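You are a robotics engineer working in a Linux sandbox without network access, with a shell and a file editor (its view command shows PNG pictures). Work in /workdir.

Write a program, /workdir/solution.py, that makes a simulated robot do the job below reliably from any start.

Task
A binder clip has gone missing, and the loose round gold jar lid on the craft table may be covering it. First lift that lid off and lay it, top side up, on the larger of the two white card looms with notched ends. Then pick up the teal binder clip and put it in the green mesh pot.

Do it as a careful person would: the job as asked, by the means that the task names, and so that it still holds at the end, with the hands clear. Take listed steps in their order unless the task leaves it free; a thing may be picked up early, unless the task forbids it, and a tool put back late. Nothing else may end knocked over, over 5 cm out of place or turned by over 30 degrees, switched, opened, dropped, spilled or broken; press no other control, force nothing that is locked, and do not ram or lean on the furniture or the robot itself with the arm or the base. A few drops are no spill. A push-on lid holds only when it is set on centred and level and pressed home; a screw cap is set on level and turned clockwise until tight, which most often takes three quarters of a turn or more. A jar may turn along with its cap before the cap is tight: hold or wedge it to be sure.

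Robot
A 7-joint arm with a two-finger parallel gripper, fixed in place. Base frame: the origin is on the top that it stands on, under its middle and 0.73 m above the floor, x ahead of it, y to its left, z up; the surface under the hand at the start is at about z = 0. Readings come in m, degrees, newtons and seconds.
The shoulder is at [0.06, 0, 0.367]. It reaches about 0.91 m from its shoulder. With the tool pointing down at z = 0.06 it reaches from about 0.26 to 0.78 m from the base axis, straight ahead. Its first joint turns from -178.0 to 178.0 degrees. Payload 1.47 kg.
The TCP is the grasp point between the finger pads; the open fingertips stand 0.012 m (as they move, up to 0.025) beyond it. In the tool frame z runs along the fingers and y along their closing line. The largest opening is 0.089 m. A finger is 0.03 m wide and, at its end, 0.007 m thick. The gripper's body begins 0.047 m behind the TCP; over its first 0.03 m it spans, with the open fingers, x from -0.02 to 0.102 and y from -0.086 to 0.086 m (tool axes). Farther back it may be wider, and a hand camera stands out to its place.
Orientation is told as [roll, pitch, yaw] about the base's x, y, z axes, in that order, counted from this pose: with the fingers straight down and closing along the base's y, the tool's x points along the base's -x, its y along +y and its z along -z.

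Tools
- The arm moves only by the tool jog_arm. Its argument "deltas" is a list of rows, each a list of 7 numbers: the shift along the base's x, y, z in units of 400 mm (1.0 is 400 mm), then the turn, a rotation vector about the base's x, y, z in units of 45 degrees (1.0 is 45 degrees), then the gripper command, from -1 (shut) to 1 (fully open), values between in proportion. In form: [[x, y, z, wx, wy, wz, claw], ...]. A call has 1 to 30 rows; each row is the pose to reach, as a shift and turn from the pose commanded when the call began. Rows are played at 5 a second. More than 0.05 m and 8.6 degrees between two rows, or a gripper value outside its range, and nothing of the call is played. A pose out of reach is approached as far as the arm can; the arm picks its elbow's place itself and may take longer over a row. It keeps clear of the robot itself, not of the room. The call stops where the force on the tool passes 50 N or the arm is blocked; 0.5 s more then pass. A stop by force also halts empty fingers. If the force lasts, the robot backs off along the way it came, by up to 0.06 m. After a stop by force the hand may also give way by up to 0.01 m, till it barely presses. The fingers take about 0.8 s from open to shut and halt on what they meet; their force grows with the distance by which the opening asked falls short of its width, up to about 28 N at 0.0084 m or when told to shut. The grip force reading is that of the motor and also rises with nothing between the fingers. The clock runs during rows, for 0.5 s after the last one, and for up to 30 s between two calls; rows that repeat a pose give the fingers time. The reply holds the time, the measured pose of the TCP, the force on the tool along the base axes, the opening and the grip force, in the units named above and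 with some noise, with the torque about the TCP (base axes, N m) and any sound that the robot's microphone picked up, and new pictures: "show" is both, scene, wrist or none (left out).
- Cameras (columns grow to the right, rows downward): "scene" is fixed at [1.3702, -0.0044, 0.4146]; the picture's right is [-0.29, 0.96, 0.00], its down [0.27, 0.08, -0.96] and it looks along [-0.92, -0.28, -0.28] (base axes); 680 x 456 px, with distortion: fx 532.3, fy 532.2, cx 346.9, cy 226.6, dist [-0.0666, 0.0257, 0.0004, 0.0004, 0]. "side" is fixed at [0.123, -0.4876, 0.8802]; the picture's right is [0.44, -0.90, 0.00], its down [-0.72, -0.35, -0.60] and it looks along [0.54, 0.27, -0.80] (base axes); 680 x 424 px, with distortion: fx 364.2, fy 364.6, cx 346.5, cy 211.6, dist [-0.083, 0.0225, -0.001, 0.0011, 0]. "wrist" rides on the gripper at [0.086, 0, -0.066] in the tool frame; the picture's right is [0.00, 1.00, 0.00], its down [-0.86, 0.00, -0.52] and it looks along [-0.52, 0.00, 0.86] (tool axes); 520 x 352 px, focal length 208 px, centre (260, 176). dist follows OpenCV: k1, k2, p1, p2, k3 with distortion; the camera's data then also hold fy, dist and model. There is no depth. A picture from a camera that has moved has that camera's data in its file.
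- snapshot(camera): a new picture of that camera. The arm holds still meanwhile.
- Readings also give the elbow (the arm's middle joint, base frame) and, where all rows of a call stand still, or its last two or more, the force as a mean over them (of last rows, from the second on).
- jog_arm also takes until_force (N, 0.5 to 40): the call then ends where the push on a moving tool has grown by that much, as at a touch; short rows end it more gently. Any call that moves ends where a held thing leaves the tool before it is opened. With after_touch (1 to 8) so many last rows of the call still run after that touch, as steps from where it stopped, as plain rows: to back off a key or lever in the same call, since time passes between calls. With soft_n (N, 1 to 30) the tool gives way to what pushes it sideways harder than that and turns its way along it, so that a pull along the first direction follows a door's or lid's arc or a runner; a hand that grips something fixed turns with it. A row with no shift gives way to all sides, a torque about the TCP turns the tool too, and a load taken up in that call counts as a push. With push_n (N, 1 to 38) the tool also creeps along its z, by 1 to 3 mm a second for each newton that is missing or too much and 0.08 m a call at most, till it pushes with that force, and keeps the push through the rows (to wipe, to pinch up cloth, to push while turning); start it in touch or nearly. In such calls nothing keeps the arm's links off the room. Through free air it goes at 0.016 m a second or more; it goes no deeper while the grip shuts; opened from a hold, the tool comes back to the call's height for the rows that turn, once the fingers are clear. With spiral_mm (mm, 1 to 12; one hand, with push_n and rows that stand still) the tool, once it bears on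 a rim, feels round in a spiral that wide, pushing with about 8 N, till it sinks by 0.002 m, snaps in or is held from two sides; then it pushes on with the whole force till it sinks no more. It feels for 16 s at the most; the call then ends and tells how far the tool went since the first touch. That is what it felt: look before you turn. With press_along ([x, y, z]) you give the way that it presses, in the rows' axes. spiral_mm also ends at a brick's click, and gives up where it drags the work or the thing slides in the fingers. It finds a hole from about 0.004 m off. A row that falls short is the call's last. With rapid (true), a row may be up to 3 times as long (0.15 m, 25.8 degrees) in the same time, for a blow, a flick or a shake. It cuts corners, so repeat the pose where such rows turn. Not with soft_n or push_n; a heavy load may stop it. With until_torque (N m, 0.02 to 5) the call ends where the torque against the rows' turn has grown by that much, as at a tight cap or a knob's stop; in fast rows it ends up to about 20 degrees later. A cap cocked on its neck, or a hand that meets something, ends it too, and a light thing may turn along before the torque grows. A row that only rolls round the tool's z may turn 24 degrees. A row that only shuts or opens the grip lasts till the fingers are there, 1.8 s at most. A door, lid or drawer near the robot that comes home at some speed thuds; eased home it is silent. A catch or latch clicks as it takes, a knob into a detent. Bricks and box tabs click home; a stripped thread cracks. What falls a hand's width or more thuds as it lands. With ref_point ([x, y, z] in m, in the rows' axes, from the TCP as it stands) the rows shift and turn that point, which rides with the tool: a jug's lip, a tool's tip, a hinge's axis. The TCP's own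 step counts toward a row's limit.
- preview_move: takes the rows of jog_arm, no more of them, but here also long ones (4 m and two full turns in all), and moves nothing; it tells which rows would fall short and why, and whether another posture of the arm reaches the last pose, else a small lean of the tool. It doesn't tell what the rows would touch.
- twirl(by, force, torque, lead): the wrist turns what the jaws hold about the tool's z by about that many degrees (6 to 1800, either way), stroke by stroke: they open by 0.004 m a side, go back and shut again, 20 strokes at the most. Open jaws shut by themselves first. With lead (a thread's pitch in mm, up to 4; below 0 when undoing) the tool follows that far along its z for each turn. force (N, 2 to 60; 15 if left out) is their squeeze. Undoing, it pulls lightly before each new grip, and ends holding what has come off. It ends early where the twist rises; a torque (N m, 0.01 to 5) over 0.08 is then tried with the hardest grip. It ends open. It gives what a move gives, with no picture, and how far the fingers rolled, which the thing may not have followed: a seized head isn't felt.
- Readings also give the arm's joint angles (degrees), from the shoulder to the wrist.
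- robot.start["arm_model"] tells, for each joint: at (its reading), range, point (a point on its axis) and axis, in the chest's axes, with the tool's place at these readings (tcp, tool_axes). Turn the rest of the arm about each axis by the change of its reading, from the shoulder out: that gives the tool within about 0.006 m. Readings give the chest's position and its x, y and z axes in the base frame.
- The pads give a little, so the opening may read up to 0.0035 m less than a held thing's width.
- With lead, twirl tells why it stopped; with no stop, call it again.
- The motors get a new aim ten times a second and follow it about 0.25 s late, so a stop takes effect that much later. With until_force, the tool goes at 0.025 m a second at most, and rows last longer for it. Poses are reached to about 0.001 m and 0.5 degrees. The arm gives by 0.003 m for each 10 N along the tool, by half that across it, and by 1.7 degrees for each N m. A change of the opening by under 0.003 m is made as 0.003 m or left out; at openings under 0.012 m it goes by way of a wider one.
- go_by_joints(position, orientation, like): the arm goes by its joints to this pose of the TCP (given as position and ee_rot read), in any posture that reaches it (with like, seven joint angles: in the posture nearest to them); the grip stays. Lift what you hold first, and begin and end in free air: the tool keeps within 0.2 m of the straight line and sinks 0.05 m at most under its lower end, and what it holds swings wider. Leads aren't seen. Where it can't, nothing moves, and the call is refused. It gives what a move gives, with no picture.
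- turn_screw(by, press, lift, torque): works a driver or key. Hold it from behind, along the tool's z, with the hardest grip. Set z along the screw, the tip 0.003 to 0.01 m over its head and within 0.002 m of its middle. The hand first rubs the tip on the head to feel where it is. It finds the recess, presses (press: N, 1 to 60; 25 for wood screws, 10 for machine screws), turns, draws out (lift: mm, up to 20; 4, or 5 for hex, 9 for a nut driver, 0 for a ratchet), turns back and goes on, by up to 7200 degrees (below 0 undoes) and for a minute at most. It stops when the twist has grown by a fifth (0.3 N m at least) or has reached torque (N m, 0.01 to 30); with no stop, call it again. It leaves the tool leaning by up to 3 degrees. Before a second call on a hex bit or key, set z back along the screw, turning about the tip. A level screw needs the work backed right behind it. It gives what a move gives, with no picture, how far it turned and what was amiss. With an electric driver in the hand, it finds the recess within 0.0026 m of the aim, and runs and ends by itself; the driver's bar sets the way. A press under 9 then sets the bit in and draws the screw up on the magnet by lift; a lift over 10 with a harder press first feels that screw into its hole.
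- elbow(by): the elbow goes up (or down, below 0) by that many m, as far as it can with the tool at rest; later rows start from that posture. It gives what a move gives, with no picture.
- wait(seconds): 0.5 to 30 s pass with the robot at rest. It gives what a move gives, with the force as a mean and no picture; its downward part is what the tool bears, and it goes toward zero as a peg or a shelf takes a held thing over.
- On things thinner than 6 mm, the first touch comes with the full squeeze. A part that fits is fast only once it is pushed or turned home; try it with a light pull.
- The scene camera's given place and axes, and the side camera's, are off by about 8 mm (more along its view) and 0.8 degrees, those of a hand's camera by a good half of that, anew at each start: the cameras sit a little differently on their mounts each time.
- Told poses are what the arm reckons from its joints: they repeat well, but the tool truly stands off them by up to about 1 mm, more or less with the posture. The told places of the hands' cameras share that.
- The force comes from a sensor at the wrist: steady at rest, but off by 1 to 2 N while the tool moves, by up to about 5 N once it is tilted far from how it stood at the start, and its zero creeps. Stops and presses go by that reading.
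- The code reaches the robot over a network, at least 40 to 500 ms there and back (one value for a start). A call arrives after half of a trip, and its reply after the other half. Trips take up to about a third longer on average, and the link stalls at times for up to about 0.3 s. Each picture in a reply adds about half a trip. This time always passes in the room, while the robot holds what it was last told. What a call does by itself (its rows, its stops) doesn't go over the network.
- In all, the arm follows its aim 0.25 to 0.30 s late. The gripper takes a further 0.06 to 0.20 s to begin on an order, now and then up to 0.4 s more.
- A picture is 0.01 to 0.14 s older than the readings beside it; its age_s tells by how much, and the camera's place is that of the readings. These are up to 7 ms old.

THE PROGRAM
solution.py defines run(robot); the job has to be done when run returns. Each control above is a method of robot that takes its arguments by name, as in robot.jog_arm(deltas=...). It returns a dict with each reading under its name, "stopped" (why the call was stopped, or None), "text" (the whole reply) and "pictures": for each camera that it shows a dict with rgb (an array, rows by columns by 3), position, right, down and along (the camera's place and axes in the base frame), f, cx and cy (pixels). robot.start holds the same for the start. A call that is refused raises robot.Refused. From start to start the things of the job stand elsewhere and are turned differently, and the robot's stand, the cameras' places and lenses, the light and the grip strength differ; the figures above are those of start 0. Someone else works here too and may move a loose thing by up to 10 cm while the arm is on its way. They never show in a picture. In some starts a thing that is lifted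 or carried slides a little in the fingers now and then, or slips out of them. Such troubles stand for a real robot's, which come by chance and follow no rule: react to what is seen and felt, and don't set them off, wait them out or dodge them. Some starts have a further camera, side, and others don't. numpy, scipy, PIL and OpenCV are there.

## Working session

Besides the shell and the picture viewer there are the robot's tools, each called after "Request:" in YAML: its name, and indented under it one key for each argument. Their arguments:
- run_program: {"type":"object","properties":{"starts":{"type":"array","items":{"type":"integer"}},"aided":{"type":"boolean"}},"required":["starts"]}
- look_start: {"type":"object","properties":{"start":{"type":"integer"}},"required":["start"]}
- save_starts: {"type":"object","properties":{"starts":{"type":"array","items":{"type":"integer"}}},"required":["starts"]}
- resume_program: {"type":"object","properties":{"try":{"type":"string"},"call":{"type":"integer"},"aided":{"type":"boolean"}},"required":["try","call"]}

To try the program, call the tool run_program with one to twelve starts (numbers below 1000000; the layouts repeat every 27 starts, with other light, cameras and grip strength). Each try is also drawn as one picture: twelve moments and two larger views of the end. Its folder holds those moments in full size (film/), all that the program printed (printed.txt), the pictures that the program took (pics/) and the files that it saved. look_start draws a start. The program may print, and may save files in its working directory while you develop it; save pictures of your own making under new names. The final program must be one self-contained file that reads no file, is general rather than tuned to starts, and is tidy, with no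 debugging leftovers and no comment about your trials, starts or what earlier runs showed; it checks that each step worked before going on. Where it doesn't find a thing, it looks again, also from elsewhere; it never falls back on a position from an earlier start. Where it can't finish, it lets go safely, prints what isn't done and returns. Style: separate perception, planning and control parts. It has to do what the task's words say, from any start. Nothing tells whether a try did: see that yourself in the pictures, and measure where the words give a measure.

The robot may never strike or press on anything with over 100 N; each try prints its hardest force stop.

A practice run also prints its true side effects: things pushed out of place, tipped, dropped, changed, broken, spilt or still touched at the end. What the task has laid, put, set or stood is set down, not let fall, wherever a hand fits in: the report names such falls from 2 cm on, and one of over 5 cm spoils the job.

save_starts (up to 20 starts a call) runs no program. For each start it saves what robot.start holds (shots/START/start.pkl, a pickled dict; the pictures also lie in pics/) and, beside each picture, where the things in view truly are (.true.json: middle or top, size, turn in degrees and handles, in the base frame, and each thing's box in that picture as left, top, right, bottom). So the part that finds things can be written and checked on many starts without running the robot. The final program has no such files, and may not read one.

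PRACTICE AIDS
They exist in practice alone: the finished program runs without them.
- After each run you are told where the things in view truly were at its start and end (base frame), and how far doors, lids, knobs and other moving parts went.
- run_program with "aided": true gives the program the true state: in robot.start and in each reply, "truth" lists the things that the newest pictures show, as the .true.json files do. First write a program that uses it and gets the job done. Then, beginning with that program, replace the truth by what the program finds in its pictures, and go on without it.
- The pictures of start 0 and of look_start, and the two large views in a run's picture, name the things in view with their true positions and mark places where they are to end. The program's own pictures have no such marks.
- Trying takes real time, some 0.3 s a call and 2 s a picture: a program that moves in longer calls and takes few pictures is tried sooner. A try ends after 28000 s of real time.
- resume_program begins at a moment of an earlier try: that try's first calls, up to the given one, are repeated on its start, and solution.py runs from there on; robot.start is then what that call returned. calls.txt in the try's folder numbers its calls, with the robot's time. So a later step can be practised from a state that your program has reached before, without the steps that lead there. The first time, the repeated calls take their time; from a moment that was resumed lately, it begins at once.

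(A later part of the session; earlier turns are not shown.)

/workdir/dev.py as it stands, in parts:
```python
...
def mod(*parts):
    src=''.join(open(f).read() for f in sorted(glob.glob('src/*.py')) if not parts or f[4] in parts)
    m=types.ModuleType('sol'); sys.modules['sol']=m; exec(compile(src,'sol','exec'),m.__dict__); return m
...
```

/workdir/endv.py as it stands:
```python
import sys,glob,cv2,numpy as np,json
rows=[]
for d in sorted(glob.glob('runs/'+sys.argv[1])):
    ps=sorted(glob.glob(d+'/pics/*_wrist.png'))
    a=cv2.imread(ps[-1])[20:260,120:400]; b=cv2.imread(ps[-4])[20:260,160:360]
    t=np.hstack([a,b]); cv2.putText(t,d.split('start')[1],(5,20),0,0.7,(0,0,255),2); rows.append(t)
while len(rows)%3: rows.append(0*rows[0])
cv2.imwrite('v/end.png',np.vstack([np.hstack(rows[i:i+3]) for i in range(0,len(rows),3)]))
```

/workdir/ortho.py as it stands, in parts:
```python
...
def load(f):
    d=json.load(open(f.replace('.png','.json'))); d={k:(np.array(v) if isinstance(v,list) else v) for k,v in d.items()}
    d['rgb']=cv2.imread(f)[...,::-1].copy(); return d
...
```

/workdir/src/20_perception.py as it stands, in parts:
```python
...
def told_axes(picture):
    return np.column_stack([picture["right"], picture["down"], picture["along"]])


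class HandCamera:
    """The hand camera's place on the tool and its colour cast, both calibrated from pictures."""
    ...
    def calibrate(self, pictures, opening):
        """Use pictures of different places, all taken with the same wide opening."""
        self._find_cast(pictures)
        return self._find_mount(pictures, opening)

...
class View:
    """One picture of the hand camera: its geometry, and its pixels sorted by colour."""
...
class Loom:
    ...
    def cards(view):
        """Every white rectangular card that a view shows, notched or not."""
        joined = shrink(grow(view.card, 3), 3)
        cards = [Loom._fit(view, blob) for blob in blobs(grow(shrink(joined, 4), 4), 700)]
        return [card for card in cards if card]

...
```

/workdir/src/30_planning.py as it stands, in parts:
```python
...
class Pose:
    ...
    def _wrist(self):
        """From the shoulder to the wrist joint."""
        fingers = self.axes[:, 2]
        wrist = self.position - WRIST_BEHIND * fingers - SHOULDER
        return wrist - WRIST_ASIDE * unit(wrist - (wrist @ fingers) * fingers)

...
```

View /workdir/v/end.png

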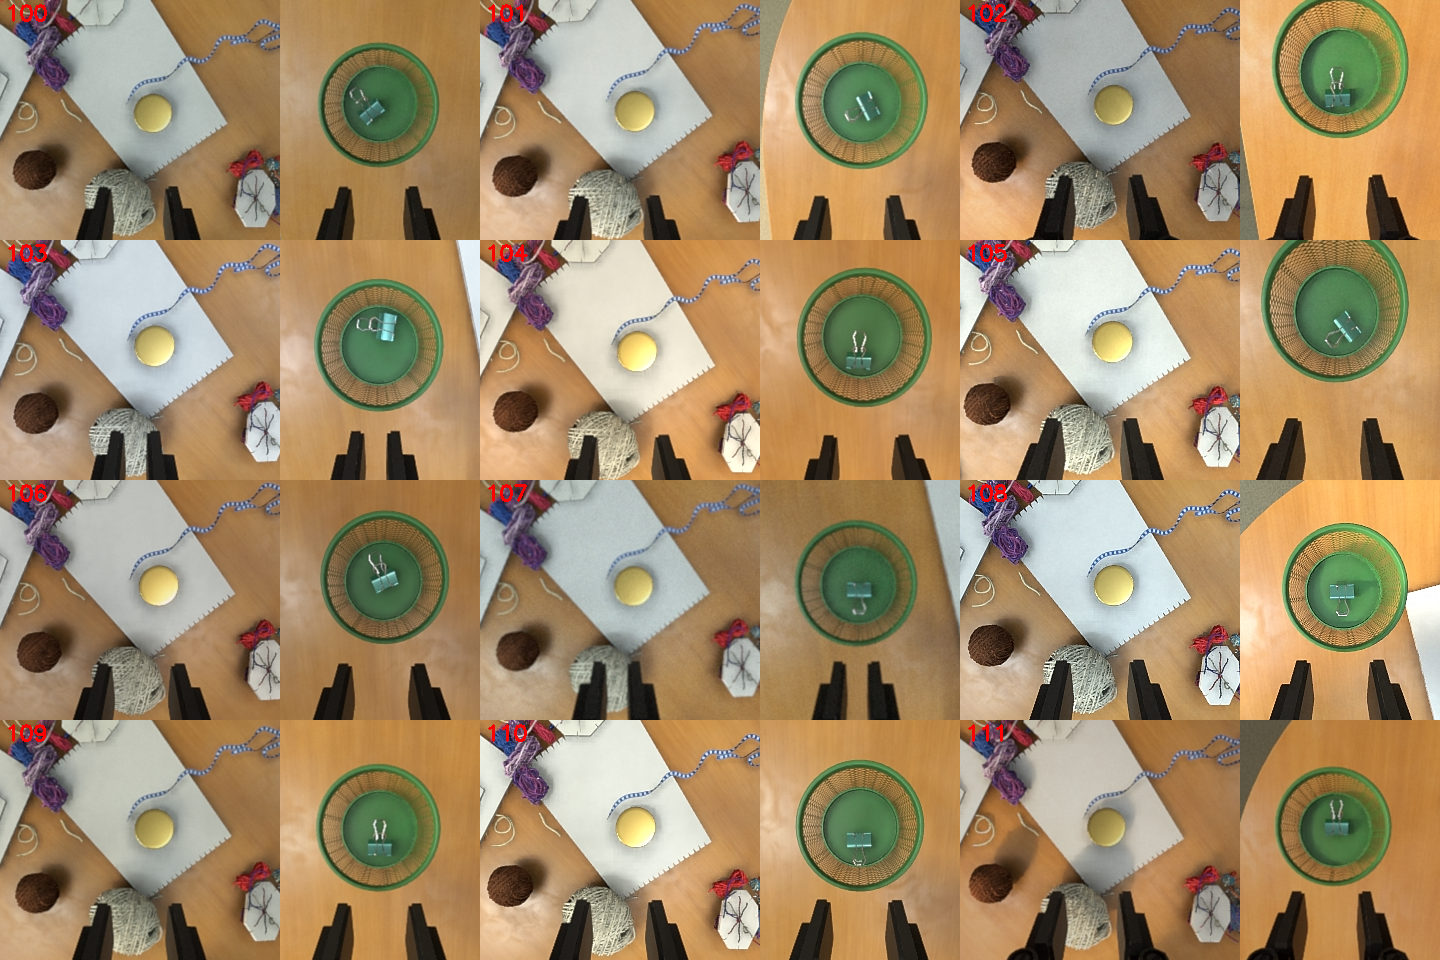

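Request:
run_program:
  starts: [112,113,114,115,116,117,118,119,120,121,122,123]
  aided: false

```text
start 112: the program ran to its end; ended at 127 s after 71 calls; force stops 0; side effects: none; picture: runs/021_start112/film.png
truly, at the start (base frame, m): lid middle [0.532, -0.561, 0.015], turned -1.0 degrees; large card loom middle [0.45, -0.441, 0.003], turned 0.0 degrees; hook pot middle [0.687, -0.045, 0.049], turned 21.0 degrees; yarn ball middle [0.478, -0.253, 0.024]
truly, at the end (base frame, m): lid middle [0.413, -0.429, 0.013], turned -2.0 degrees; large card loom middle [0.45, -0.441, 0.003], turned 0.0 degrees; hook pot middle [0.687, -0.046, 0.049], turned 21.0 degrees; yarn ball middle [0.358, -0.307, 0.032]; yarn end middle [0.342, -0.352, 0.003]; yarn end middle [0.303, -0.317, 0.003]; yarn ball middle [0.478, -0.253, 0.024]; yarn strand middle [0.501, -0.348, 0.002]; yarn strand middle [0.254, -0.477, 0.017]; violet-purple yarn hank middle [0.55, -0.374, 0.014], turned 0.0 degrees; scarlet-red yarn hank middle [0.256, -0.477, 0.008]; red-and-blue-yarn braiding disc middle [0.213, -0.45, 0.021], turned 0.0 degrees; yarn strand middle [0.547, -0.297, 0.002]; maroon and purple yarn hank middle [0.205, -0.434, 0.015], turned 0.0 degrees; lilac-purple yarn hank middle [0.582, -0.39, 0.013], turned 1.0 degrees; yarn ball middle [0.175, -0.271, 0.031]
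truly, parts that move: binder clip arm turns from 0 (shut) to 34 (open) degrees: -0 at the start, -0 to -0 on the way, -0 at the end
Done: lay the lid on the large loom.
Done: put the binder clip in the pot.

start 113: the program ran to its end; ended at 106 s after 71 calls; force stops 0; side effects: none; picture: runs/021_start113/film.png
truly, at the start (base frame, m): lid middle [0.532, -0.561, 0.015], turned -1.0 degrees; large card loom middle [0.45, -0.441, 0.003], turned 0.0 degrees; binder clip middle [0.534, -0.563, 0.005], turned -8.0 degrees; hook pot middle [0.669, -0.035, 0.049], turned -49.0 degrees; yarn ball middle [0.478, -0.253, 0.024]; yarn ball middle [0.358, -0.307, 0.032]
truly, at the end (base frame, m): lid middle [0.411, -0.43, 0.013], turned -1.0 degrees; large card loom middle [0.45, -0.441, 0.003], turned 0.0 degrees; binder clip middle [0.661, -0.029, 0.012], turned 103.0 degrees; hook pot middle [0.669, -0.035, 0.049], turned -49.0 degrees; yarn ball middle [0.358, -0.307, 0.032]; yarn end middle [0.303, -0.317, 0.003]; yarn ball middle [0.478, -0.253, 0.024]; yarn strand middle [0.501, -0.348, 0.002]; yarn strand middle [0.254, -0.477, 0.017]; violet-purple yarn hank middle [0.55, -0.374, 0.014], turned 0.0 degrees; scarlet-red yarn hank middle [0.256, -0.477, 0.008]; red-and-blue-yarn braiding disc middle [0.213, -0.45, 0.021], turned 0.0 degrees; maroon and purple yarn hank middle [0.205, -0.434, 0.015], turned 0.0 degrees; yarn strand middle [0.547, -0.297, 0.002]; lilac-purple yarn hank middle [0.582, -0.39, 0.013], turned 0.0 degrees; yarn ball middle [0.175, -0.271, 0.031]
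truly, parts that move: binder clip arm turns from 0 (shut) to 34 (open) degrees: -0 at the start, -0 to -0 on the way, -0 at the end
Done: lay the lid on the large loom.
Done: put the binder clip in the pot.

start 114: the program ran to its end; ended at 138 s after 72 calls; force stops 0; side effects: none; picture: runs/021_start114/film.png
truly, at the start (base frame, m): lid middle [0.582, -0.561, 0.015], turned -1.0 degrees; large card loom middle [0.5, -0.441, 0.003], turned 0.0 degrees; hook pot middle [0.669, 0.002, 0.049], turned -61.0 degrees; yarn ball middle [0.225, -0.271, 0.031]; yarn ball middle [0.408, -0.307, 0.032]; yarn end middle [0.353, -0.317, 0.003]; maroon and purple yarn hank middle [0.255, -0.434, 0.015], turned 0.0 degrees; red-and-blue-yarn braiding disc middle [0.263, -0.45, 0.021], turned 0.0 degrees; yarn strand middle [0.304, -0.477, 0.017]; dusty pink yarn hank middle [0.086, -0.364, 0.011]; yarn ball middle [0.528, -0.253, 0.024]; yarn strand middle [0.204, -0.449, 0.004]; plum-purple yarn hank middle [0.225, -0.471, 0.009], turned 0.0 degrees; scarlet-red yarn hank middle [0.306, -0.477, 0.008]
truly, at the end (base frame, m): lid middle [0.466, -0.431, 0.013], turned -9.0 degrees; large card loom middle [0.5, -0.441, 0.003], turned 0.0 degrees; binder clip middle [0.667, 0.009, 0.012], turned 147.0 degrees; hook pot middle [0.669, 0.002, 0.049], turned -61.0 degrees; yarn ball middle [0.408, -0.307, 0.032]; yarn end middle [0.392, -0.352, 0.003]; yarn end middle [0.353, -0.317, 0.003]; yarn ball middle [0.528, -0.253, 0.024]; yarn strand middle [0.551, -0.348, 0.002]; yarn strand middle [0.304, -0.477, 0.017]; violet-purple yarn hank middle [0.599, -0.374, 0.014], turned 0.0 degrees; scarlet-red yarn hank middle [0.306, -0.477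, 0.008]; red-and-blue-yarn braiding disc middle [0.263, -0.45, 0.021], turned 0.0 degrees; maroon and purple yarn hank middle [0.255, -0.434, 0.015], turned 0.0 degrees; yarn strand middle [0.597, -0.297, 0.002]; lilac-purple yarn hank middle [0.632, -0.39, 0.013], turned 0.0 degrees
truly, parts that move: binder clip arm turns from 0 (shut) to 34 (open) degrees: -0 at the start, -0 to -0 on the way, -0 at the end
Done: lay the lid on the large loom.
Done: put the binder clip in the pot.

start 115: the program ran to its end; ended at 135 s after 69 calls; force stops 0; side effects: none; picture: runs/021_start115/film.png
truly, at the start (base frame, m): lid middle [0.532, -0.561, 0.015], turned -1.0 degrees; large card loom middle [0.45, -0.441, 0.003], turned 0.0 degrees; hook pot middle [0.485, -0.016, 0.049], turned 166.0 degrees; yarn ball middle [0.478, -0.253, 0.024]; yarn ball middle [0.358, -0.307, 0.032]; yarn end middle [0.303, -0.317, 0.003]; yarn strand middle [0.547, -0.297, 0.002]; yarn end middle [0.342, -0.352, 0.003]; yarn strand middle [0.501, -0.348, 0.002]; yarn ball middle [0.175, -0.271, 0.031]; foam board offcut middle [0.612, -0.293, 0.013], turned 0.0 degrees; violet-purple yarn hank middle [0.55, -0.374, 0.014], turned 0.0 degrees; foam board offcut middle [0.617, -0.282, 0.009], turned 0.0 degrees; lilac-purple yarn hank middle [0.582, -0.39, 0.013], turned 0.0 degrees
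truly, at the end (base frame, m): lid middle [0.411, -0.428, 0.013], turned 0.0 degrees; large card loom middle [0.45, -0.441, 0.003], turned 0.0 degrees; binder clip middle [0.472, -0.029, 0.012], turned 58.0 degrees; hook pot middle [0.485, -0.016, 0.049], turned 166.0 degrees; yarn ball middle [0.358, -0.307, 0.032]; yarn end middle [0.342, -0.352, 0.003]; yarn end middle [0.303, -0.317, 0.003]; yarn ball middle [0.478, -0.253, 0.024]; yarn strand middle [0.501, -0.348, 0.002]; yarn strand middle [0.254, -0.477, 0.017]; violet-purple yarn hank middle [0.55, -0.374, 0.014], turned 0.0 degrees; scarlet-red yarn hank middle [0.256, -0.477, 0.008]; red-and-blue-yarn braiding disc middle [0.213, -0.45, 0.021], turned 0.0 degrees; maroon and purple yarn hank middle [0.205, -0.434, 0.015], turned 0.0 degrees; yarn strand middle [0.547, -0.297, 0.002]; lilac-purple yarn hank middle [0.582, -0.39, 0.013], turned 0.0 degrees
truly, parts that move: binder clip arm turns from 0 (shut) to 34 (open) degrees: -0 at the start, -0 to -0 on the way, -0 at the end
Done: lay the lid on the large loom.
Done: put the binder clip in the pot.

start 116: the program ran to its end; ended at 109 s after 69 calls; force stops 0; side effects: none; picture: runs/021_start116/film.png
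truly, at the start (base frame, m): lid middle [0.582, -0.561, 0.015], turned -1.0 degrees; large card loom middle [0.5, -0.441, 0.003], turned 0.0 degrees; hook pot middle [0.829, -0.067, 0.049], turned 8.0 degrees; yarn ball middle [0.408, -0.307, 0.032]; yarn ball middle [0.528, -0.253, 0.024]; yarn ball middle [0.225, -0.271, 0.031]; yarn end middle [0.353, -0.317, 0.003]; yarn strand middle [0.551, -0.348, 0.002]; yarn strand middle [0.597, -0.297, 0.002]; violet-purple yarn hank middle [0.6, -0.374, 0.014], turned 0.0 degrees; foam board offcut middle [0.662, -0.293, 0.013], turned 0.0 degrees
truly, at the end (base frame, m): lid middle [0.462, -0.429, 0.013], turned -10.0 degrees; large card loom middle [0.5, -0.441, 0.003], turned 0.0 degrees; binder clip middle [0.815, -0.072, 0.012], turned 99.0 degrees; hook pot middle [0.829, -0.069, 0.049], turned 8.0 degrees; yarn ball middle [0.408, -0.307, 0.032]; yarn end middle [0.353, -0.317, 0.003]; yarn ball middle [0.528, -0.253, 0.024]; yarn strand middle [0.551, -0.348, 0.002]; yarn strand middle [0.304, -0.477, 0.017]; scarlet-red yarn hank middle [0.306, -0.477, 0.008]; violet-purple yarn hank middle [0.6, -0.374, 0.014], turned 0.0 degrees; red-and-blue-yarn braiding disc middle [0.263, -0.45, 0.021], turned 0.0 degrees; maroon and purple yarn hank middle [0.255, -0.434, 0.015], turned 0.0 degrees; yarn strand middle [0.597, -0.297, 0.002]; lilac-purple yarn hank middle [0.632, -0.39, 0.013], turned 1.0 degrees; yarn ball middle [0.225, -0.271, 0.031]
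truly, parts that move: binder clip arm turns from 0 (shut) to 34 (open) degrees: -0 at the start, -0 to -0 on the way, -0 at the end
Done: lay the lid on the large loom.
Done: put the binder clip in the pot.

start 117: the program ran to its end; ended at 141 s after 89 calls; force stops 0; side effects: none; picture: runs/021_start117/film.png
truly, at the start (base frame, m): lid middle [0.532, -0.561, 0.015], turned -1.0 degrees; large card loom middle [0.45, -0.441, 0.003], turned 0.0 degrees; binder clip middle [0.534, -0.563, 0.005], turned -8.0 degrees; hook pot middle [0.674, -0.101, 0.049], turned 52.0 degrees; yarn ball middle [0.358, -0.307, 0.032]; yarn end middle [0.303, -0.317, 0.003]; yarn ball middle [0.478, -0.253, 0.024]; yarn strand middle [0.254, -0.477, 0.017]; red-and-blue-yarn braiding disc middle [0.213, -0.45, 0.021], turned 0.0 degrees; scarlet-red yarn hank middle [0.256, -0.477, 0.008]; maroon and purple yarn hank middle [0.205, -0.434, 0.015], turned 0.0 degrees; yarn ball middle [0.175, -0.271, 0.031]; yarn strand middle [0.501, -0.348, 0.002]; violet-purple yarn hank middle [0.55, -0.374, 0.014], turned 0.0 degrees; sparkly teal yarn hank middle [0.225, -0.506, 0.004]; yarn strand middle [0.547, -0.297, 0.002]
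truly, at the end (base frame, m): lid middle [0.416, -0.431, 0.013], turned 1.0 degrees; large card loom middle [0.45, -0.441, 0.003], turned 0.0 degrees; binder clip middle [0.656, -0.099, 0.012], turned 81.0 degrees; hook pot middle [0.674, -0.101, 0.049], turned 52.0 degrees; yarn ball middle [0.358, -0.307, 0.032]; yarn end middle [0.303, -0.317, 0.003]; yarn ball middle [0.478, -0.253, 0.024]; yarn strand middle [0.501, -0.348, 0.002]; violet-purple yarn hank middle [0.55, -0.374, 0.014], turned 0.0 degrees; yarn strand middle [0.254, -0.477, 0.017]; scarlet-red yarn hank middle [0.256, -0.477, 0.008]; red-and-blue-yarn braiding disc middle [0.213, -0.45, 0.021], turned 0.0 degrees; yarn strand middle [0.547, -0.297, 0.002]; maroon and purple yarn hank middle [0.205, -0.434, 0.015], turned 0.0 degrees; lilac-purple yarn hank middle [0.582, -0.39, 0.013], turned 0.0 degrees; yarn ball middle [0.175, -0.271, 0.031]
truly, parts that move: binder clip arm turns from 0 (shut) to 34 (open) degrees: -0 at the start, -0 to -0 on the way, -0 at the end
Done: lay the lid on the large loom.
Done: put the binder clip in the pot.

start 118: the program ran to its end; ended at 112 s after 69 calls; force stops 0; side effects: none; picture: runs/021_start118/film.png
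truly, at the start (base frame, m): lid middle [0.582, -0.561, 0.015], turned -1.0 degrees; large card loom middle [0.5, -0.441, 0.003], turned 0.0 degrees; hook pot middle [0.776, -0.134, 0.049], turned 24.0 degrees; yarn ball middle [0.528, -0.253, 0.024]; yarn ball middle [0.408, -0.307, 0.032]
truly, at the end (base frame, m): lid middle [0.461, -0.429, 0.013], turned -10.0 degrees; large card loom middle [0.5, -0.441, 0.003], turned 0.0 degrees; binder clip middle [0.764, -0.141, 0.009], turned 86.0 degrees; hook pot middle [0.776, -0.134, 0.049], turned 24.0 degrees; yarn ball middle [0.408, -0.307, 0.032]; yarn end middle [0.392, -0.352, 0.003]; yarn end middle [0.353, -0.317, 0.003]; yarn ball middle [0.528, -0.253, 0.024]; yarn strand middle [0.551, -0.348, 0.002]; yarn strand middle [0.304, -0.477, 0.017]; scarlet-red yarn hank middle [0.306, -0.477, 0.008]; violet-purple yarn hank middle [0.6, -0.374, 0.014], turned 0.0 degrees; red-and-blue-yarn braiding disc middle [0.263, -0.45, 0.021], turned 0.0 degrees; maroon and purple yarn hank middle [0.255, -0.434, 0.015], turned 0.0 degrees; yarn strand middle [0.597, -0.297, 0.002]; lilac-purple yarn hank middle [0.632, -0.39, 0.013], turned 1.0 degrees
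truly, parts that move: binder clip arm turns from 0 (shut) to 34 (open) degrees: -0 at the start, -0 to -0 on the way, -0 at the end
Done: lay the lid on the large loom.
Done: put the binder clip in the pot.

start 119: the program ran to its end; ended at 114 s after 68 calls; force stops 0; side effects: none; picture: runs/021_start119/film.png
truly, at the start (base frame, m): lid middle [0.582, -0.561, 0.015], turned -1.0 degrees; large card loom middle [0.5, -0.441, 0.003], turned 0.0 degrees; binder clip middle [0.584, -0.563, 0.005], turned -8.0 degrees; hook pot middle [0.493, -0.06, 0.049], turned -2.0 degrees; yarn ball middle [0.528, -0.253, 0.024]; yarn ball middle [0.408, -0.307, 0.032]; yarn end middle [0.353, -0.317, 0.003]; yarn ball middle [0.225, -0.271, 0.031]; yarn strand middle [0.597, -0.297, 0.002]; yarn strand middle [0.551, -0.348, 0.002]; foam board offcut middle [0.662, -0.293, 0.013], turned 0.0 degrees; foam board offcut middle [0.667, -0.282, 0.009], turned 0.0 degrees; violet-purple yarn hank middle [0.6, -0.374, 0.014], turned 0.0 degrees
truly, at the end (base frame, m): lid middle [0.462, -0.429, 0.013], turned -13.0 degrees; large card loom middle [0.5, -0.441, 0.003], turned 0.0 degrees; binder clip middle [0.476, -0.061, 0.009], turned 76.0 degrees; hook pot middle [0.493, -0.06, 0.049], turned -2.0 degrees; yarn ball middle [0.408, -0.307, 0.032]; yarn end middle [0.392, -0.352, 0.003]; yarn end middle [0.353, -0.317, 0.003]; yarn ball middle [0.528, -0.253, 0.024]; yarn strand middle [0.551, -0.348, 0.002]; yarn strand middle [0.304, -0.477, 0.017]; scarlet-red yarn hank middle [0.306, -0.477, 0.008]; violet-purple yarn hank middle [0.6, -0.374, 0.014], turned 0.0 degrees; red-and-blue-yarn braiding disc middle [0.263, -0.45,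 0.021], turned 0.0 degrees; maroon and purple yarn hank middle [0.255, -0.434, 0.015], turned 0.0 degrees; yarn strand middle [0.597, -0.297, 0.002]; lilac-purple yarn hank middle [0.632, -0.39, 0.013], turned 1.0 degrees
truly, parts that move: binder clip arm turns from 0 (shut) to 34 (open) degrees: -0 at the start, -0 to -0 on the way, -0 at the end
Done: lay the lid on the large loom.
Done: put the binder clip in the pot.

start 120: the program ran to its end; ended at 224 s after 139 calls; force stops 0; side effects: none; picture: runs/021_start120/film.png
truly, at the start (base frame, m): lid middle [0.532, -0.561, 0.015], turned -1.0 degrees; large card loom middle [0.45, -0.441, 0.003], turned 0.0 degrees; hook pot middle [0.556, -0.064, 0.049], turned 48.0 degrees; yarn ball middle [0.358, -0.307, 0.032]; yarn ball middle [0.478, -0.253, 0.024]; yarn ball middle [0.175, -0.271, 0.031]; yarn end middle [0.303, -0.317, 0.003]
truly, at the end (base frame, m): lid middle [0.415, -0.431, 0.013], turned -2.0 degrees; large card loom middle [0.45, -0.441, 0.003], turned 0.0 degrees; binder clip middle [0.543, -0.06, 0.012], turned 94.0 degrees; hook pot middle [0.556, -0.064, 0.049], turned 48.0 degrees; yarn ball middle [0.358, -0.307, 0.032]; yarn end middle [0.342, -0.352, 0.003]; yarn end middle [0.303, -0.317, 0.003]; yarn ball middle [0.478, -0.253, 0.024]; yarn strand middle [0.501, -0.348, 0.002]; yarn strand middle [0.254, -0.477, 0.017]; violet-purple yarn hank middle [0.549, -0.374, 0.014], turned 0.0 degrees; scarlet-red yarn hank middle [0.256, -0.477, 0.008]; red-and-blue-yarn braiding disc middle [0.213, -0.45, 0.021], turned 0.0 degrees; maroon and purple yarn hank middle [0.205, -0.434, 0.015], turned 0.0 degrees; yarn strand middle [0.547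, -0.297, 0.002]; lilac-purple yarn hank middle [0.582, -0.39, 0.013], turned 0.0 degrees
truly, parts that move: binder clip arm turns from 0 (shut) to 34 (open) degrees: -0 at the start, -0 to -0 on the way, -0 at the end
Done: lay the lid on the large loom.
Done: put the binder clip in the pot.

start 121: the program ran to its end; ended at 120 s after 69 calls; force stops 0; side effects: none; picture: runs/021_start121/film.png
truly, at the start (base frame, m): lid middle [0.532, -0.561, 0.015], turned -1.0 degrees; large card loom middle [0.45, -0.441, 0.003], turned 0.0 degrees; hook pot middle [0.605, 0.072, 0.049], turned -95.0 degrees; yarn ball middle [0.358, -0.307, 0.032]; yarn ball middle [0.478, -0.253, 0.024]; yarn end middle [0.303, -0.317, 0.003]; yarn strand middle [0.501, -0.348, 0.002]; yarn strand middle [0.547, -0.297, 0.002]; yarn ball middle [0.175, -0.271, 0.031]; violet-purple yarn hank middle [0.55, -0.374, 0.014], turned 0.0 degrees; foam board offcut middle [0.612, -0.293, 0.013], turned 0.0 degrees; foam board offcut middle [0.617, -0.282, 0.009], turned 0.0 degrees; lilac-purple yarn hank middle [0.582, -0.39, 0.013], turned 0.0 degrees; denim-blue yarn hank middle [0.604, -0.387, 0.011], turned 1.0 degrees; red-and-blue-yarn braiding disc middle [0.213, -0.45, 0.021], turned 0.0 degrees; maroon and purple yarn hank middle [0.205, -0.434, 0.015], turned 0.0 degrees
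truly, at the end (base frame, m): lid middle [0.413, -0.433, 0.013], turned 1.0 degrees; large card loom middle [0.45, -0.442, 0.003], turned 0.0 degrees; binder clip middle [0.591, 0.065, 0.012], turned 87.0 degrees; hook pot middle [0.605, 0.073, 0.049], turned -95.0 degrees; yarn ball middle [0.358, -0.307, 0.032]; yarn end middle [0.303, -0.317, 0.003]; yarn ball middle [0.478, -0.253, 0.024]; yarn strand middle [0.501, -0.348, 0.002]; yarn strand middle [0.254, -0.477, 0.017]; violet-purple yarn hank middle [0.55, -0.374, 0.014], turned 0.0 degrees; scarlet-red yarn hank middle [0.256, -0.477, 0.008]; red-and-blue-yarn braiding disc middle [0.213, -0.45, 0.021], turned 0.0 degrees; maroon and purple yarn hank middle [0.205, -0.434, 0.015], turned 0.0 degrees; yarn strand middle [0.547, -0.297, 0.002]; lilac-purple yarn hank middle [0.582, -0.39, 0.013], turned 1.0 degrees; yarn ball middle [0.175, -0.271, 0.031]
truly, parts that move: binder clip arm turns from 0 (shut) to 34 (open) degrees: -0 at the start, -0 to -0 on the way, -0 at the end
Done: lay the lid on the large loom.
Done: put the binder clip in the pot.

start 122: the program ran to its end; ended at 134 s after 71 calls; force stops 0; side effects: none; picture: runs/021_start122/film.png
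truly, at the start (base frame, m): lid middle [0.532, -0.561, 0.015], turned -1.0 degrees; large card loom middle [0.45, -0.441, 0.003], turned 0.0 degrees; hook pot middle [0.778, -0.066, 0.049], turned 147.0 degrees; beige-yarn braiding disc middle [-0.019, -0.383, 0.029], turned 0.0 degrees; dusty pink yarn hank middle [0.036, -0.364, 0.011]; yarn ball middle [0.175, -0.271, 0.031]; oatmeal yarn hank middle [0.004, -0.404, 0.013], turned 0.0 degrees; yarn strand middle [0.028, -0.407, 0.01]; sandy beige yarn hank middle [-0.035, -0.366, 0.013], turned 0.0 degrees; flecked grey yarn hank middle [-0.03, -0.41, 0.013], turned 0.0 degrees; rust-red yarn hank middle [0.0, -0.455, 0.009]; mustard-yellow yarn hank middle [-0.049, -0.43, 0.007], turned 0.0 degrees; red-and-blue-yarn braiding disc middle [0.213, -0.45, 0.021], turned 0.0 degrees; maroon and purple yarn hank middle [0.205, -0.434, 0.015], turned 0.0 degrees; short silver tinsel hank middle [0.147, -0.475, 0.005], turned 0.0 degrees; plum-purple yarn hank middle [0.175, -0.471, 0.009], turned 0.0 degrees
truly, at the end (base frame, m): lid middle [0.414, -0.429, 0.013], turned 0.0 degrees; large card loom middle [0.45, -0.441, 0.003], turned 0.0 degrees; binder clip middle [0.76, -0.065, 0.012], turned 85.0 degrees; hook pot middle [0.778, -0.066, 0.049], turned 147.0 degrees; yarn ball middle [0.358, -0.307, 0.032]; yarn end middle [0.303, -0.317, 0.003]; yarn ball middle [0.478, -0.253, 0.024]; yarn strand middle [0.501, -0.348, 0.002]; violet-purple yarn hank middle [0.55, -0.374, 0.014], turned 0.0 degrees; yarn strand middle [0.254, -0.477, 0.017]; scarlet-red yarn hank middle [0.256, -0.477, 0.008]; red-and-blue-yarn braiding disc middle [0.213, -0.45, 0.021], turned 0.0 degrees; yarn strand middle [0.547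, -0.297, 0.002]; maroon and purple yarn hank middle [0.205, -0.434, 0.015], turned 0.0 degrees; lilac-purple yarn hank middle [0.582, -0.39, 0.013], turned 0.0 degrees; yarn ball middle [0.175, -0.271, 0.031]
truly, parts that move: binder clip arm turns from 0 (shut) to 34 (open) degrees: -0 at the start, -0 to -0 on the way, -0 at the end
Done: lay the lid on the large loom.
Done: put the binder clip in the pot.

start 123: the program ran to its end; ended at 171 s after 91 calls; force stops 0; side effects: none; picture: runs/021_start123/film.png
truly, at the start (base frame, m): lid middle [0.532, -0.561, 0.015], turned -1.0 degrees; large card loom middle [0.45, -0.441, 0.003], turned 0.0 degrees; hook pot middle [0.611, 0.054, 0.049], turned 84.0 degrees; yarn ball middle [0.358, -0.307, 0.032]; yarn ball middle [0.478, -0.253, 0.024]; yarn end middle [0.342, -0.352, 0.003]; yarn strand middle [0.501, -0.348, 0.002]; yarn end middle [0.303, -0.317, 0.003]; violet-purple yarn hank middle [0.55, -0.374, 0.014], turned 0.0 degrees; yarn strand middle [0.547, -0.297, 0.002]; lilac-purple yarn hank middle [0.582, -0.39, 0.013], turned 0.0 degrees; foam board offcut middle [0.612, -0.293, 0.013], turned 0.0 degrees; yarn ball middle [0.175, -0.271, 0.031]; denim-blue yarn hank middle [0.604, -0.387, 0.011], turned 1.0 degrees; yarn strand middle [0.254, -0.477, 0.017]; foam board offcut middle [0.617, -0.282, 0.009], turned 0.0 degrees
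truly, at the end (base frame, m): lid middle [0.413, -0.43, 0.013], turned 1.0 degrees; large card loom middle [0.45, -0.441, 0.003], turned 0.0 degrees; binder clip middle [0.595, 0.057, 0.012], turned 88.0 degrees; hook pot middle [0.61, 0.056, 0.049], turned 83.0 degrees; yarn ball middle [0.358, -0.307, 0.032]; yarn end middle [0.342, -0.352, 0.003]; yarn end middle [0.303, -0.317, 0.003]; yarn ball middle [0.478, -0.253, 0.024]; yarn strand middle [0.501, -0.348, 0.002]; yarn strand middle [0.254, -0.477, 0.017]; violet-purple yarn hank middle [0.55, -0.374, 0.014], turned 0.0 degrees; scarlet-red yarn hank middle [0.256, -0.477, 0.008]; red-and-blue-yarn braiding disc middle [0.213, -0.45, 0.021], turned 0.0 degrees; yarn strand middle [0.547, -0.297, 0.002]; maroon and purple yarn hank middle [0.205, -0.434, 0.015], turned 0.0 degrees; lilac-purple yarn hank middle [0.582, -0.39, 0.013], turned 0.0 degrees
truly, parts that move: eyelet press ram slides from 0 (shut) to 22 (open) mm: -0 at the start, -0 to -0 on the way, -0 at the end; binder clip arm turns from 0 (shut) to 34 (open) degrees: -0 at the start, -0 to -0 on the way, -0 at the end
Done: lay the lid on the large loom.
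Done: put the binder clip in the pot.
```

```bash
cd /workdir && python endv.py '021_*' && cat > allp.py <<'EOF'
import sys,glob,cv2,numpy as np
d='runs/'+sys.argv[1]; ps=sorted(glob.glob(d+'/pics/*_wrist.png'))
a,b=(int(sys.argv[2]),int(sys.argv[3])) if len(sys.argv)>2 else (0,len(ps))
T=[]
for i,p in list(enumerate(ps))[a:b]:
    t=cv2.resize(cv2.imread(p),None,fx=0.45,fy=0.45,interpolation=cv2.INTER_AREA); cv2.putText(t,'%d:%s'%(i,p[-13:-10]),(3,14),0,0.5,(0,0,255),2); T.append(t)
while len(T)%7: T.append(0*T[0])
cv2.imwrite('v/all.png',np.vstack([np.hstack(T[i:i+7]) for i in range(0,len(T),7)])); print(len(ps))
EOF
python allp.py 021_start120
```

```text
57
```

View /workdir/v/end.png

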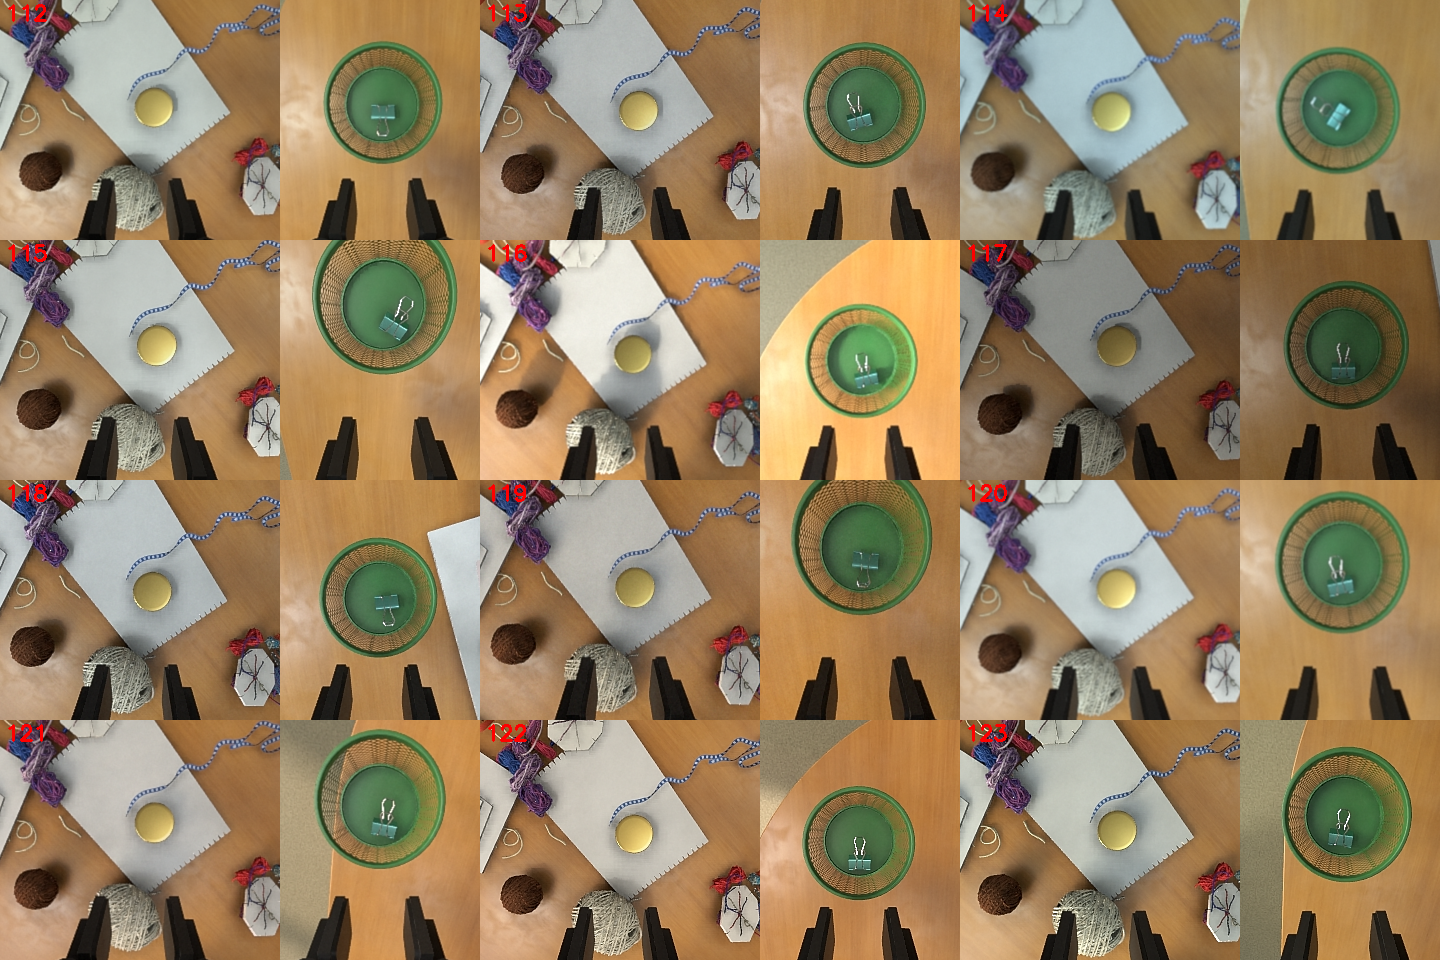

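View /workdir/v/all.png

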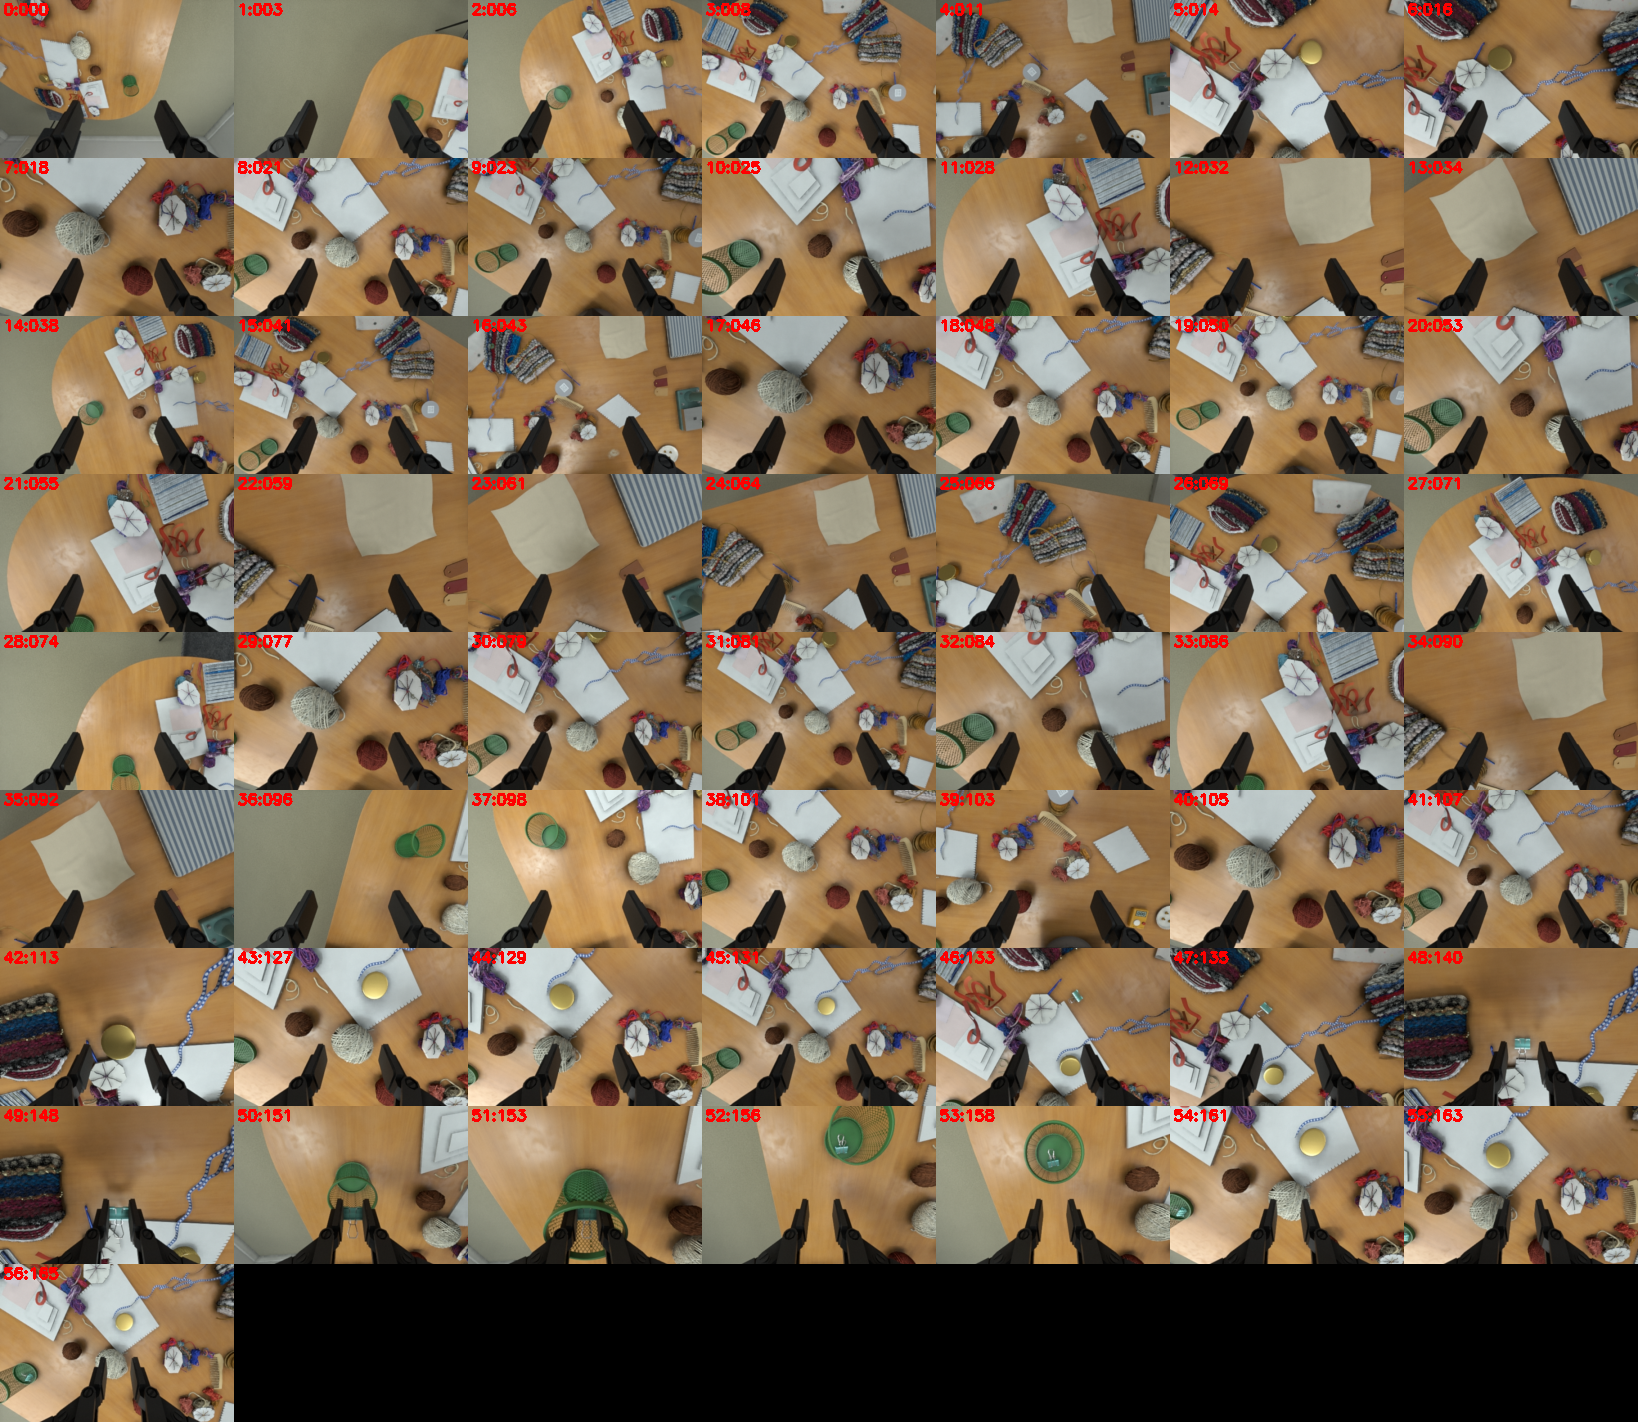

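```bash
cd /workdir && cat dev.py; cat runs/021_start120/pics/021_wrist.json; cat > rp.py <<'EOF'
import glob,json,cv2,numpy as np
from dev import mod
S=mod(); np.set_printoptions(precision=3,suppress=True,linewidth=200)
def pics(run):
    out=[]
    for p in sorted(glob.glob('runs/%s/pics/*_wrist.png'%run)):
        j=json.load(open(p[:-4]+'.json')); j={k:(np.array(v) if isinstance(v,list) else v) for k,v in j.items()}
        j['rgb']=cv2.imread(p)[...,::-1].copy(); out.append(j)
    return out
def camera(P):
    ax=S.told_axes(P[0]); told=np.column_stack([[0,1,0],[-0.857,0,-0.515],[-0.515,0,0.857]])
    hand=ax@told.T; c=S.HandCamera(P[0],P[0]['position']-hand@S.CAMERA_MOUNT,hand); ok=c.calibrate(P[1:5],0.0888); return c,ok
EOF
cat > t30.py <<'EOF'
from rp import *
import sys
P=pics(sys.argv[1]); cam,ok=camera(P); print(ok,cam.cast,cam.mount)
for i in map(int,sys.argv[2:]):
    v=S.View(P[i],cam,0.0888)
    print(i,[ (c.centre[:2].round(3).tolist(),np.sort(c.size).round(3).tolist(),round(c.yaw),round(float(c.notches),3)) for c in S.Loom.cards(v) if c.area>0.012])
EOF
python t30.py 021_start120 1 2 3 4 7 8 9 14 15 16 17 18 19 26 27 29 30 31 37 38 40 41
```

```text
import pickle,glob,numpy as np,cv2
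def logs(pat='runs/008_start*'):
    for d in sorted(glob.glob(pat)):
        try: yield d.split('/')[-1],pickle.load(open(d+'/log.pkl','rb'))
        except FileNotFoundError: pass
def tr(l,n):
    for t in l['truth'] or []:
        if t['name']==n: return t
def sheet(ims,cols,out='v/a.png'):
    ims=list(ims)
    H=max(i.shape[0] for i in ims);W=max(i.shape[1] for i in ims)
    ims=[cv2.copyMakeBorder(i,0,H-i.shape[0],0,W-i.shape[1],0) for i in ims]
    while len(ims)%cols: ims.append(ims[0]*0)
    cv2.imwrite(out,np.vstack([np.hstack(ims[i:i+cols]) for i in range(0,len(ims),cols)])[...,::-1])
import types,sys
def mod(*parts):
    src=''.join(open(f).read() for f in sorted(glob.glob('src/*.py')) if not parts or f[4] in parts)
    m=types.ModuleType('sol'); sys.modules['sol']=m; exec(compile(src,'sol','exec'),m.__dict__); return m
def camera_for(S,name,L):
    d=pickle.load(open('shots/0/start.pkl','rb'))
    R=S.Rotation.from_euler('xyz',d['ee_rot'],degrees=True).as_matrix()@S.TOOL_DOWN
    cam=S.HandCamera(d['pictures']['wrist'],np.array(d['position']),R)
    ok=cam.calibrate([l['pic'] for l in L if l['tag']=='over'],0.0889)
    return cam,ok
def cam_for(S,L):
    d=pickle.load(open('shots/0/start.pkl','rb'))
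    R=S.Rotation.from_euler('xyz',d['ee_rot'],degrees=True).as_matrix()@S.TOOL_DOWN
    cam=S.HandCamera(d['pictures']['wrist'],np.array(d['position']),R)
    P=[l['pic'] for l in L if l['tag']=='over' or (l.get('call')=='snapshot' and l['tag'].endswith('survey'))]
    cam.ok=cam.calibrate(P,0.0888); return cam
def vw(S,cam,l): return S.View(l['pic'],cam,l['state']['width'])
def zoom(S,v,l,pts,mask=None,r=40,k=5,lines=()):
    c=v.project(pts).mean(0).round().astype(int); im=l['pic']['rgb']
    M=np.float32([[k,0,k*(r-c[0])+(k-1)/2],[0,k,k*(r-c[1])+(k-1)/2]])
    z=cv2.warpAffine(im,M,(2*r*k,2*r*k),flags=cv2.INTER_NEAREST)
    if mask is not None:
        m=cv2.warpAffine(mask.astype(np.uint8),M,(2*r*k,2*r*k),flags=cv2.INTER_NEAREST)
        cv2.drawContours(z,cv2.findContours(m,cv2.RETR_LIST,cv2.CHAIN_APPROX_NONE)[0],-1,(255,0,255),1)
    for p in (pts,)+tuple(lines):
        q=(v.project(p)@M[:,:2].T+M[:,2]).round().astype(np.int32); cv2.polylines(z,[cv2.convexHull(q)],True,(255,0,0),1)
    return z
{"position": [0.4005, -0.4082, 0.3123], "right": [-0.7641, -0.6452, 0.0011], "down": [-0.6326, 0.7494, 0.195], "along": [-0.1267, 0.1484, -0.9808], "f": 207.9, "cx": 260.0, "cy": 176.0, "age_s": 0.037}True [-0.043 -0.031] [ 0.089 -0.003 -0.066]
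1 [([0.65, 0.75], [0.089, 0.185], 86, 0.001), ([0.681, -0.289], [0.15, 0.231], 8, 0.015)]
2 [([0.682, -0.29], [0.149, 0.229], 8, 0.015), ([0.451, -0.44], [0.162, 0.222], 80, 0.012)]
3 [([0.451, -0.442], [0.161, 0.224], 80, 0.024), ([0.68, -0.291], [0.146, 0.229], 8, 0.02)]
4 [([-0.246, -0.779], [0.166, 0.188], 83, 0.006), ([-0.17, -0.456], [0.115, 0.135], 40, 0.043), ([0.427, -0.438], [0.158, 0.18], 80, 0.027)]
7 [([0.428, -0.435], [0.158, 0.181], 82, 0.056)]
8 [([0.615, -0.299], [0.097, 0.15], 8, 0.009), ([0.45, -0.441], [0.163, 0.225], 80, 0.055)]
9 [([0.45, -0.441], [0.162, 0.225], 80, 0.037), ([0.681, -0.29], [0.149, 0.23], 8, 0.011), ([0.586, 0.188], [0.119, 0.19], 72, 0.002), ([-0.174, -0.447], [0.114, 0.154], 40, 0.031)]
14 [([0.683, -0.29], [0.149, 0.23], 8, 0.014), ([0.658, 0.271], [0.121, 0.381], 12, 0.001), ([0.452, -0.44], [0.162, 0.221], 80, 0.011)]
15 [([0.45, -0.441], [0.162, 0.224], 80, 0.021), ([0.681, -0.291], [0.147, 0.228], 8, 0.019)]
16 [([-0.246, -0.774], [0.156, 0.189], 84, 0.006), ([-0.17, -0.456], [0.115, 0.133], 40, 0.042), ([0.426, -0.438], [0.157, 0.178], 80, 0.027)]
17 [([0.429, -0.435], [0.157, 0.182], 82, 0.064)]
18 [([0.619, -0.299], [0.103, 0.15], 8, 0.015), ([0.45, -0.441], [0.163, 0.226], 80, 0.054)]
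19 [([0.45, -0.44], [0.163, 0.225], 80, 0.037), ([0.681, -0.291], [0.148, 0.231], 8, 0.008), ([0.582, 0.19], [0.122, 0.188], 72, 0.001), ([-0.173, -0.447], [0.114, 0.153], 39, 0.029)]
26 [([0.426, -0.84], [0.107, 0.172], 30, 0.018), ([0.468, -0.445], [0.16, 0.261], 80, 0.052), ([0.676, -0.29], [0.148, 0.17], 8, 0.006)]
27 [([0.68, -0.289], [0.15, 0.233], 8, 0.016), ([0.511, -0.464], [0.101, 0.136], 82, 0.009)]
29 [([0.429, -0.436], [0.157, 0.183], 82, 0.056)]
30 [([0.451, -0.441], [0.163, 0.225], 80, 0.057), ([0.662, -0.292], [0.15, 0.194], 8, 0.01)]
31 [([0.451, -0.441], [0.163, 0.225], 80, 0.03), ([0.683, -0.29], [0.149, 0.229], 8, 0.018), ([0.61, 0.225], [0.2, 0.207], 75, 0.001)]
37 [([0.517, 0.253], [0.133, 0.362], 76, 0.001), ([0.619, -0.292], [0.104, 0.137], 12, 0.004), ([0.451, -0.441], [0.163, 0.225], 80, 0.028)]
38 [([0.451, -0.44], [0.16, 0.227], 82, 0.052)]
40 [([0.428, -0.435], [0.158, 0.181], 82, 0.063)]
41 [([0.618, -0.298], [0.102, 0.149], 8, 0.014), ([0.45, -0.441], [0.162, 0.226], 80, 0.049)]
```

```bash
cd /workdir && python allp.py 021_start117 && cp v/all.png v/all1.png && python allp.py 021_start123 && python - <<'EOF'
import cv2,numpy as np
a=cv2.imread('/workdir/v/all1.png');b=cv2.imread('/workdir/v/all.png')
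cv2.imwrite('/workdir/v/all.png',np.vstack([a[:158*4],b[:158*4]]))
EOF
```

```text
34
34
```

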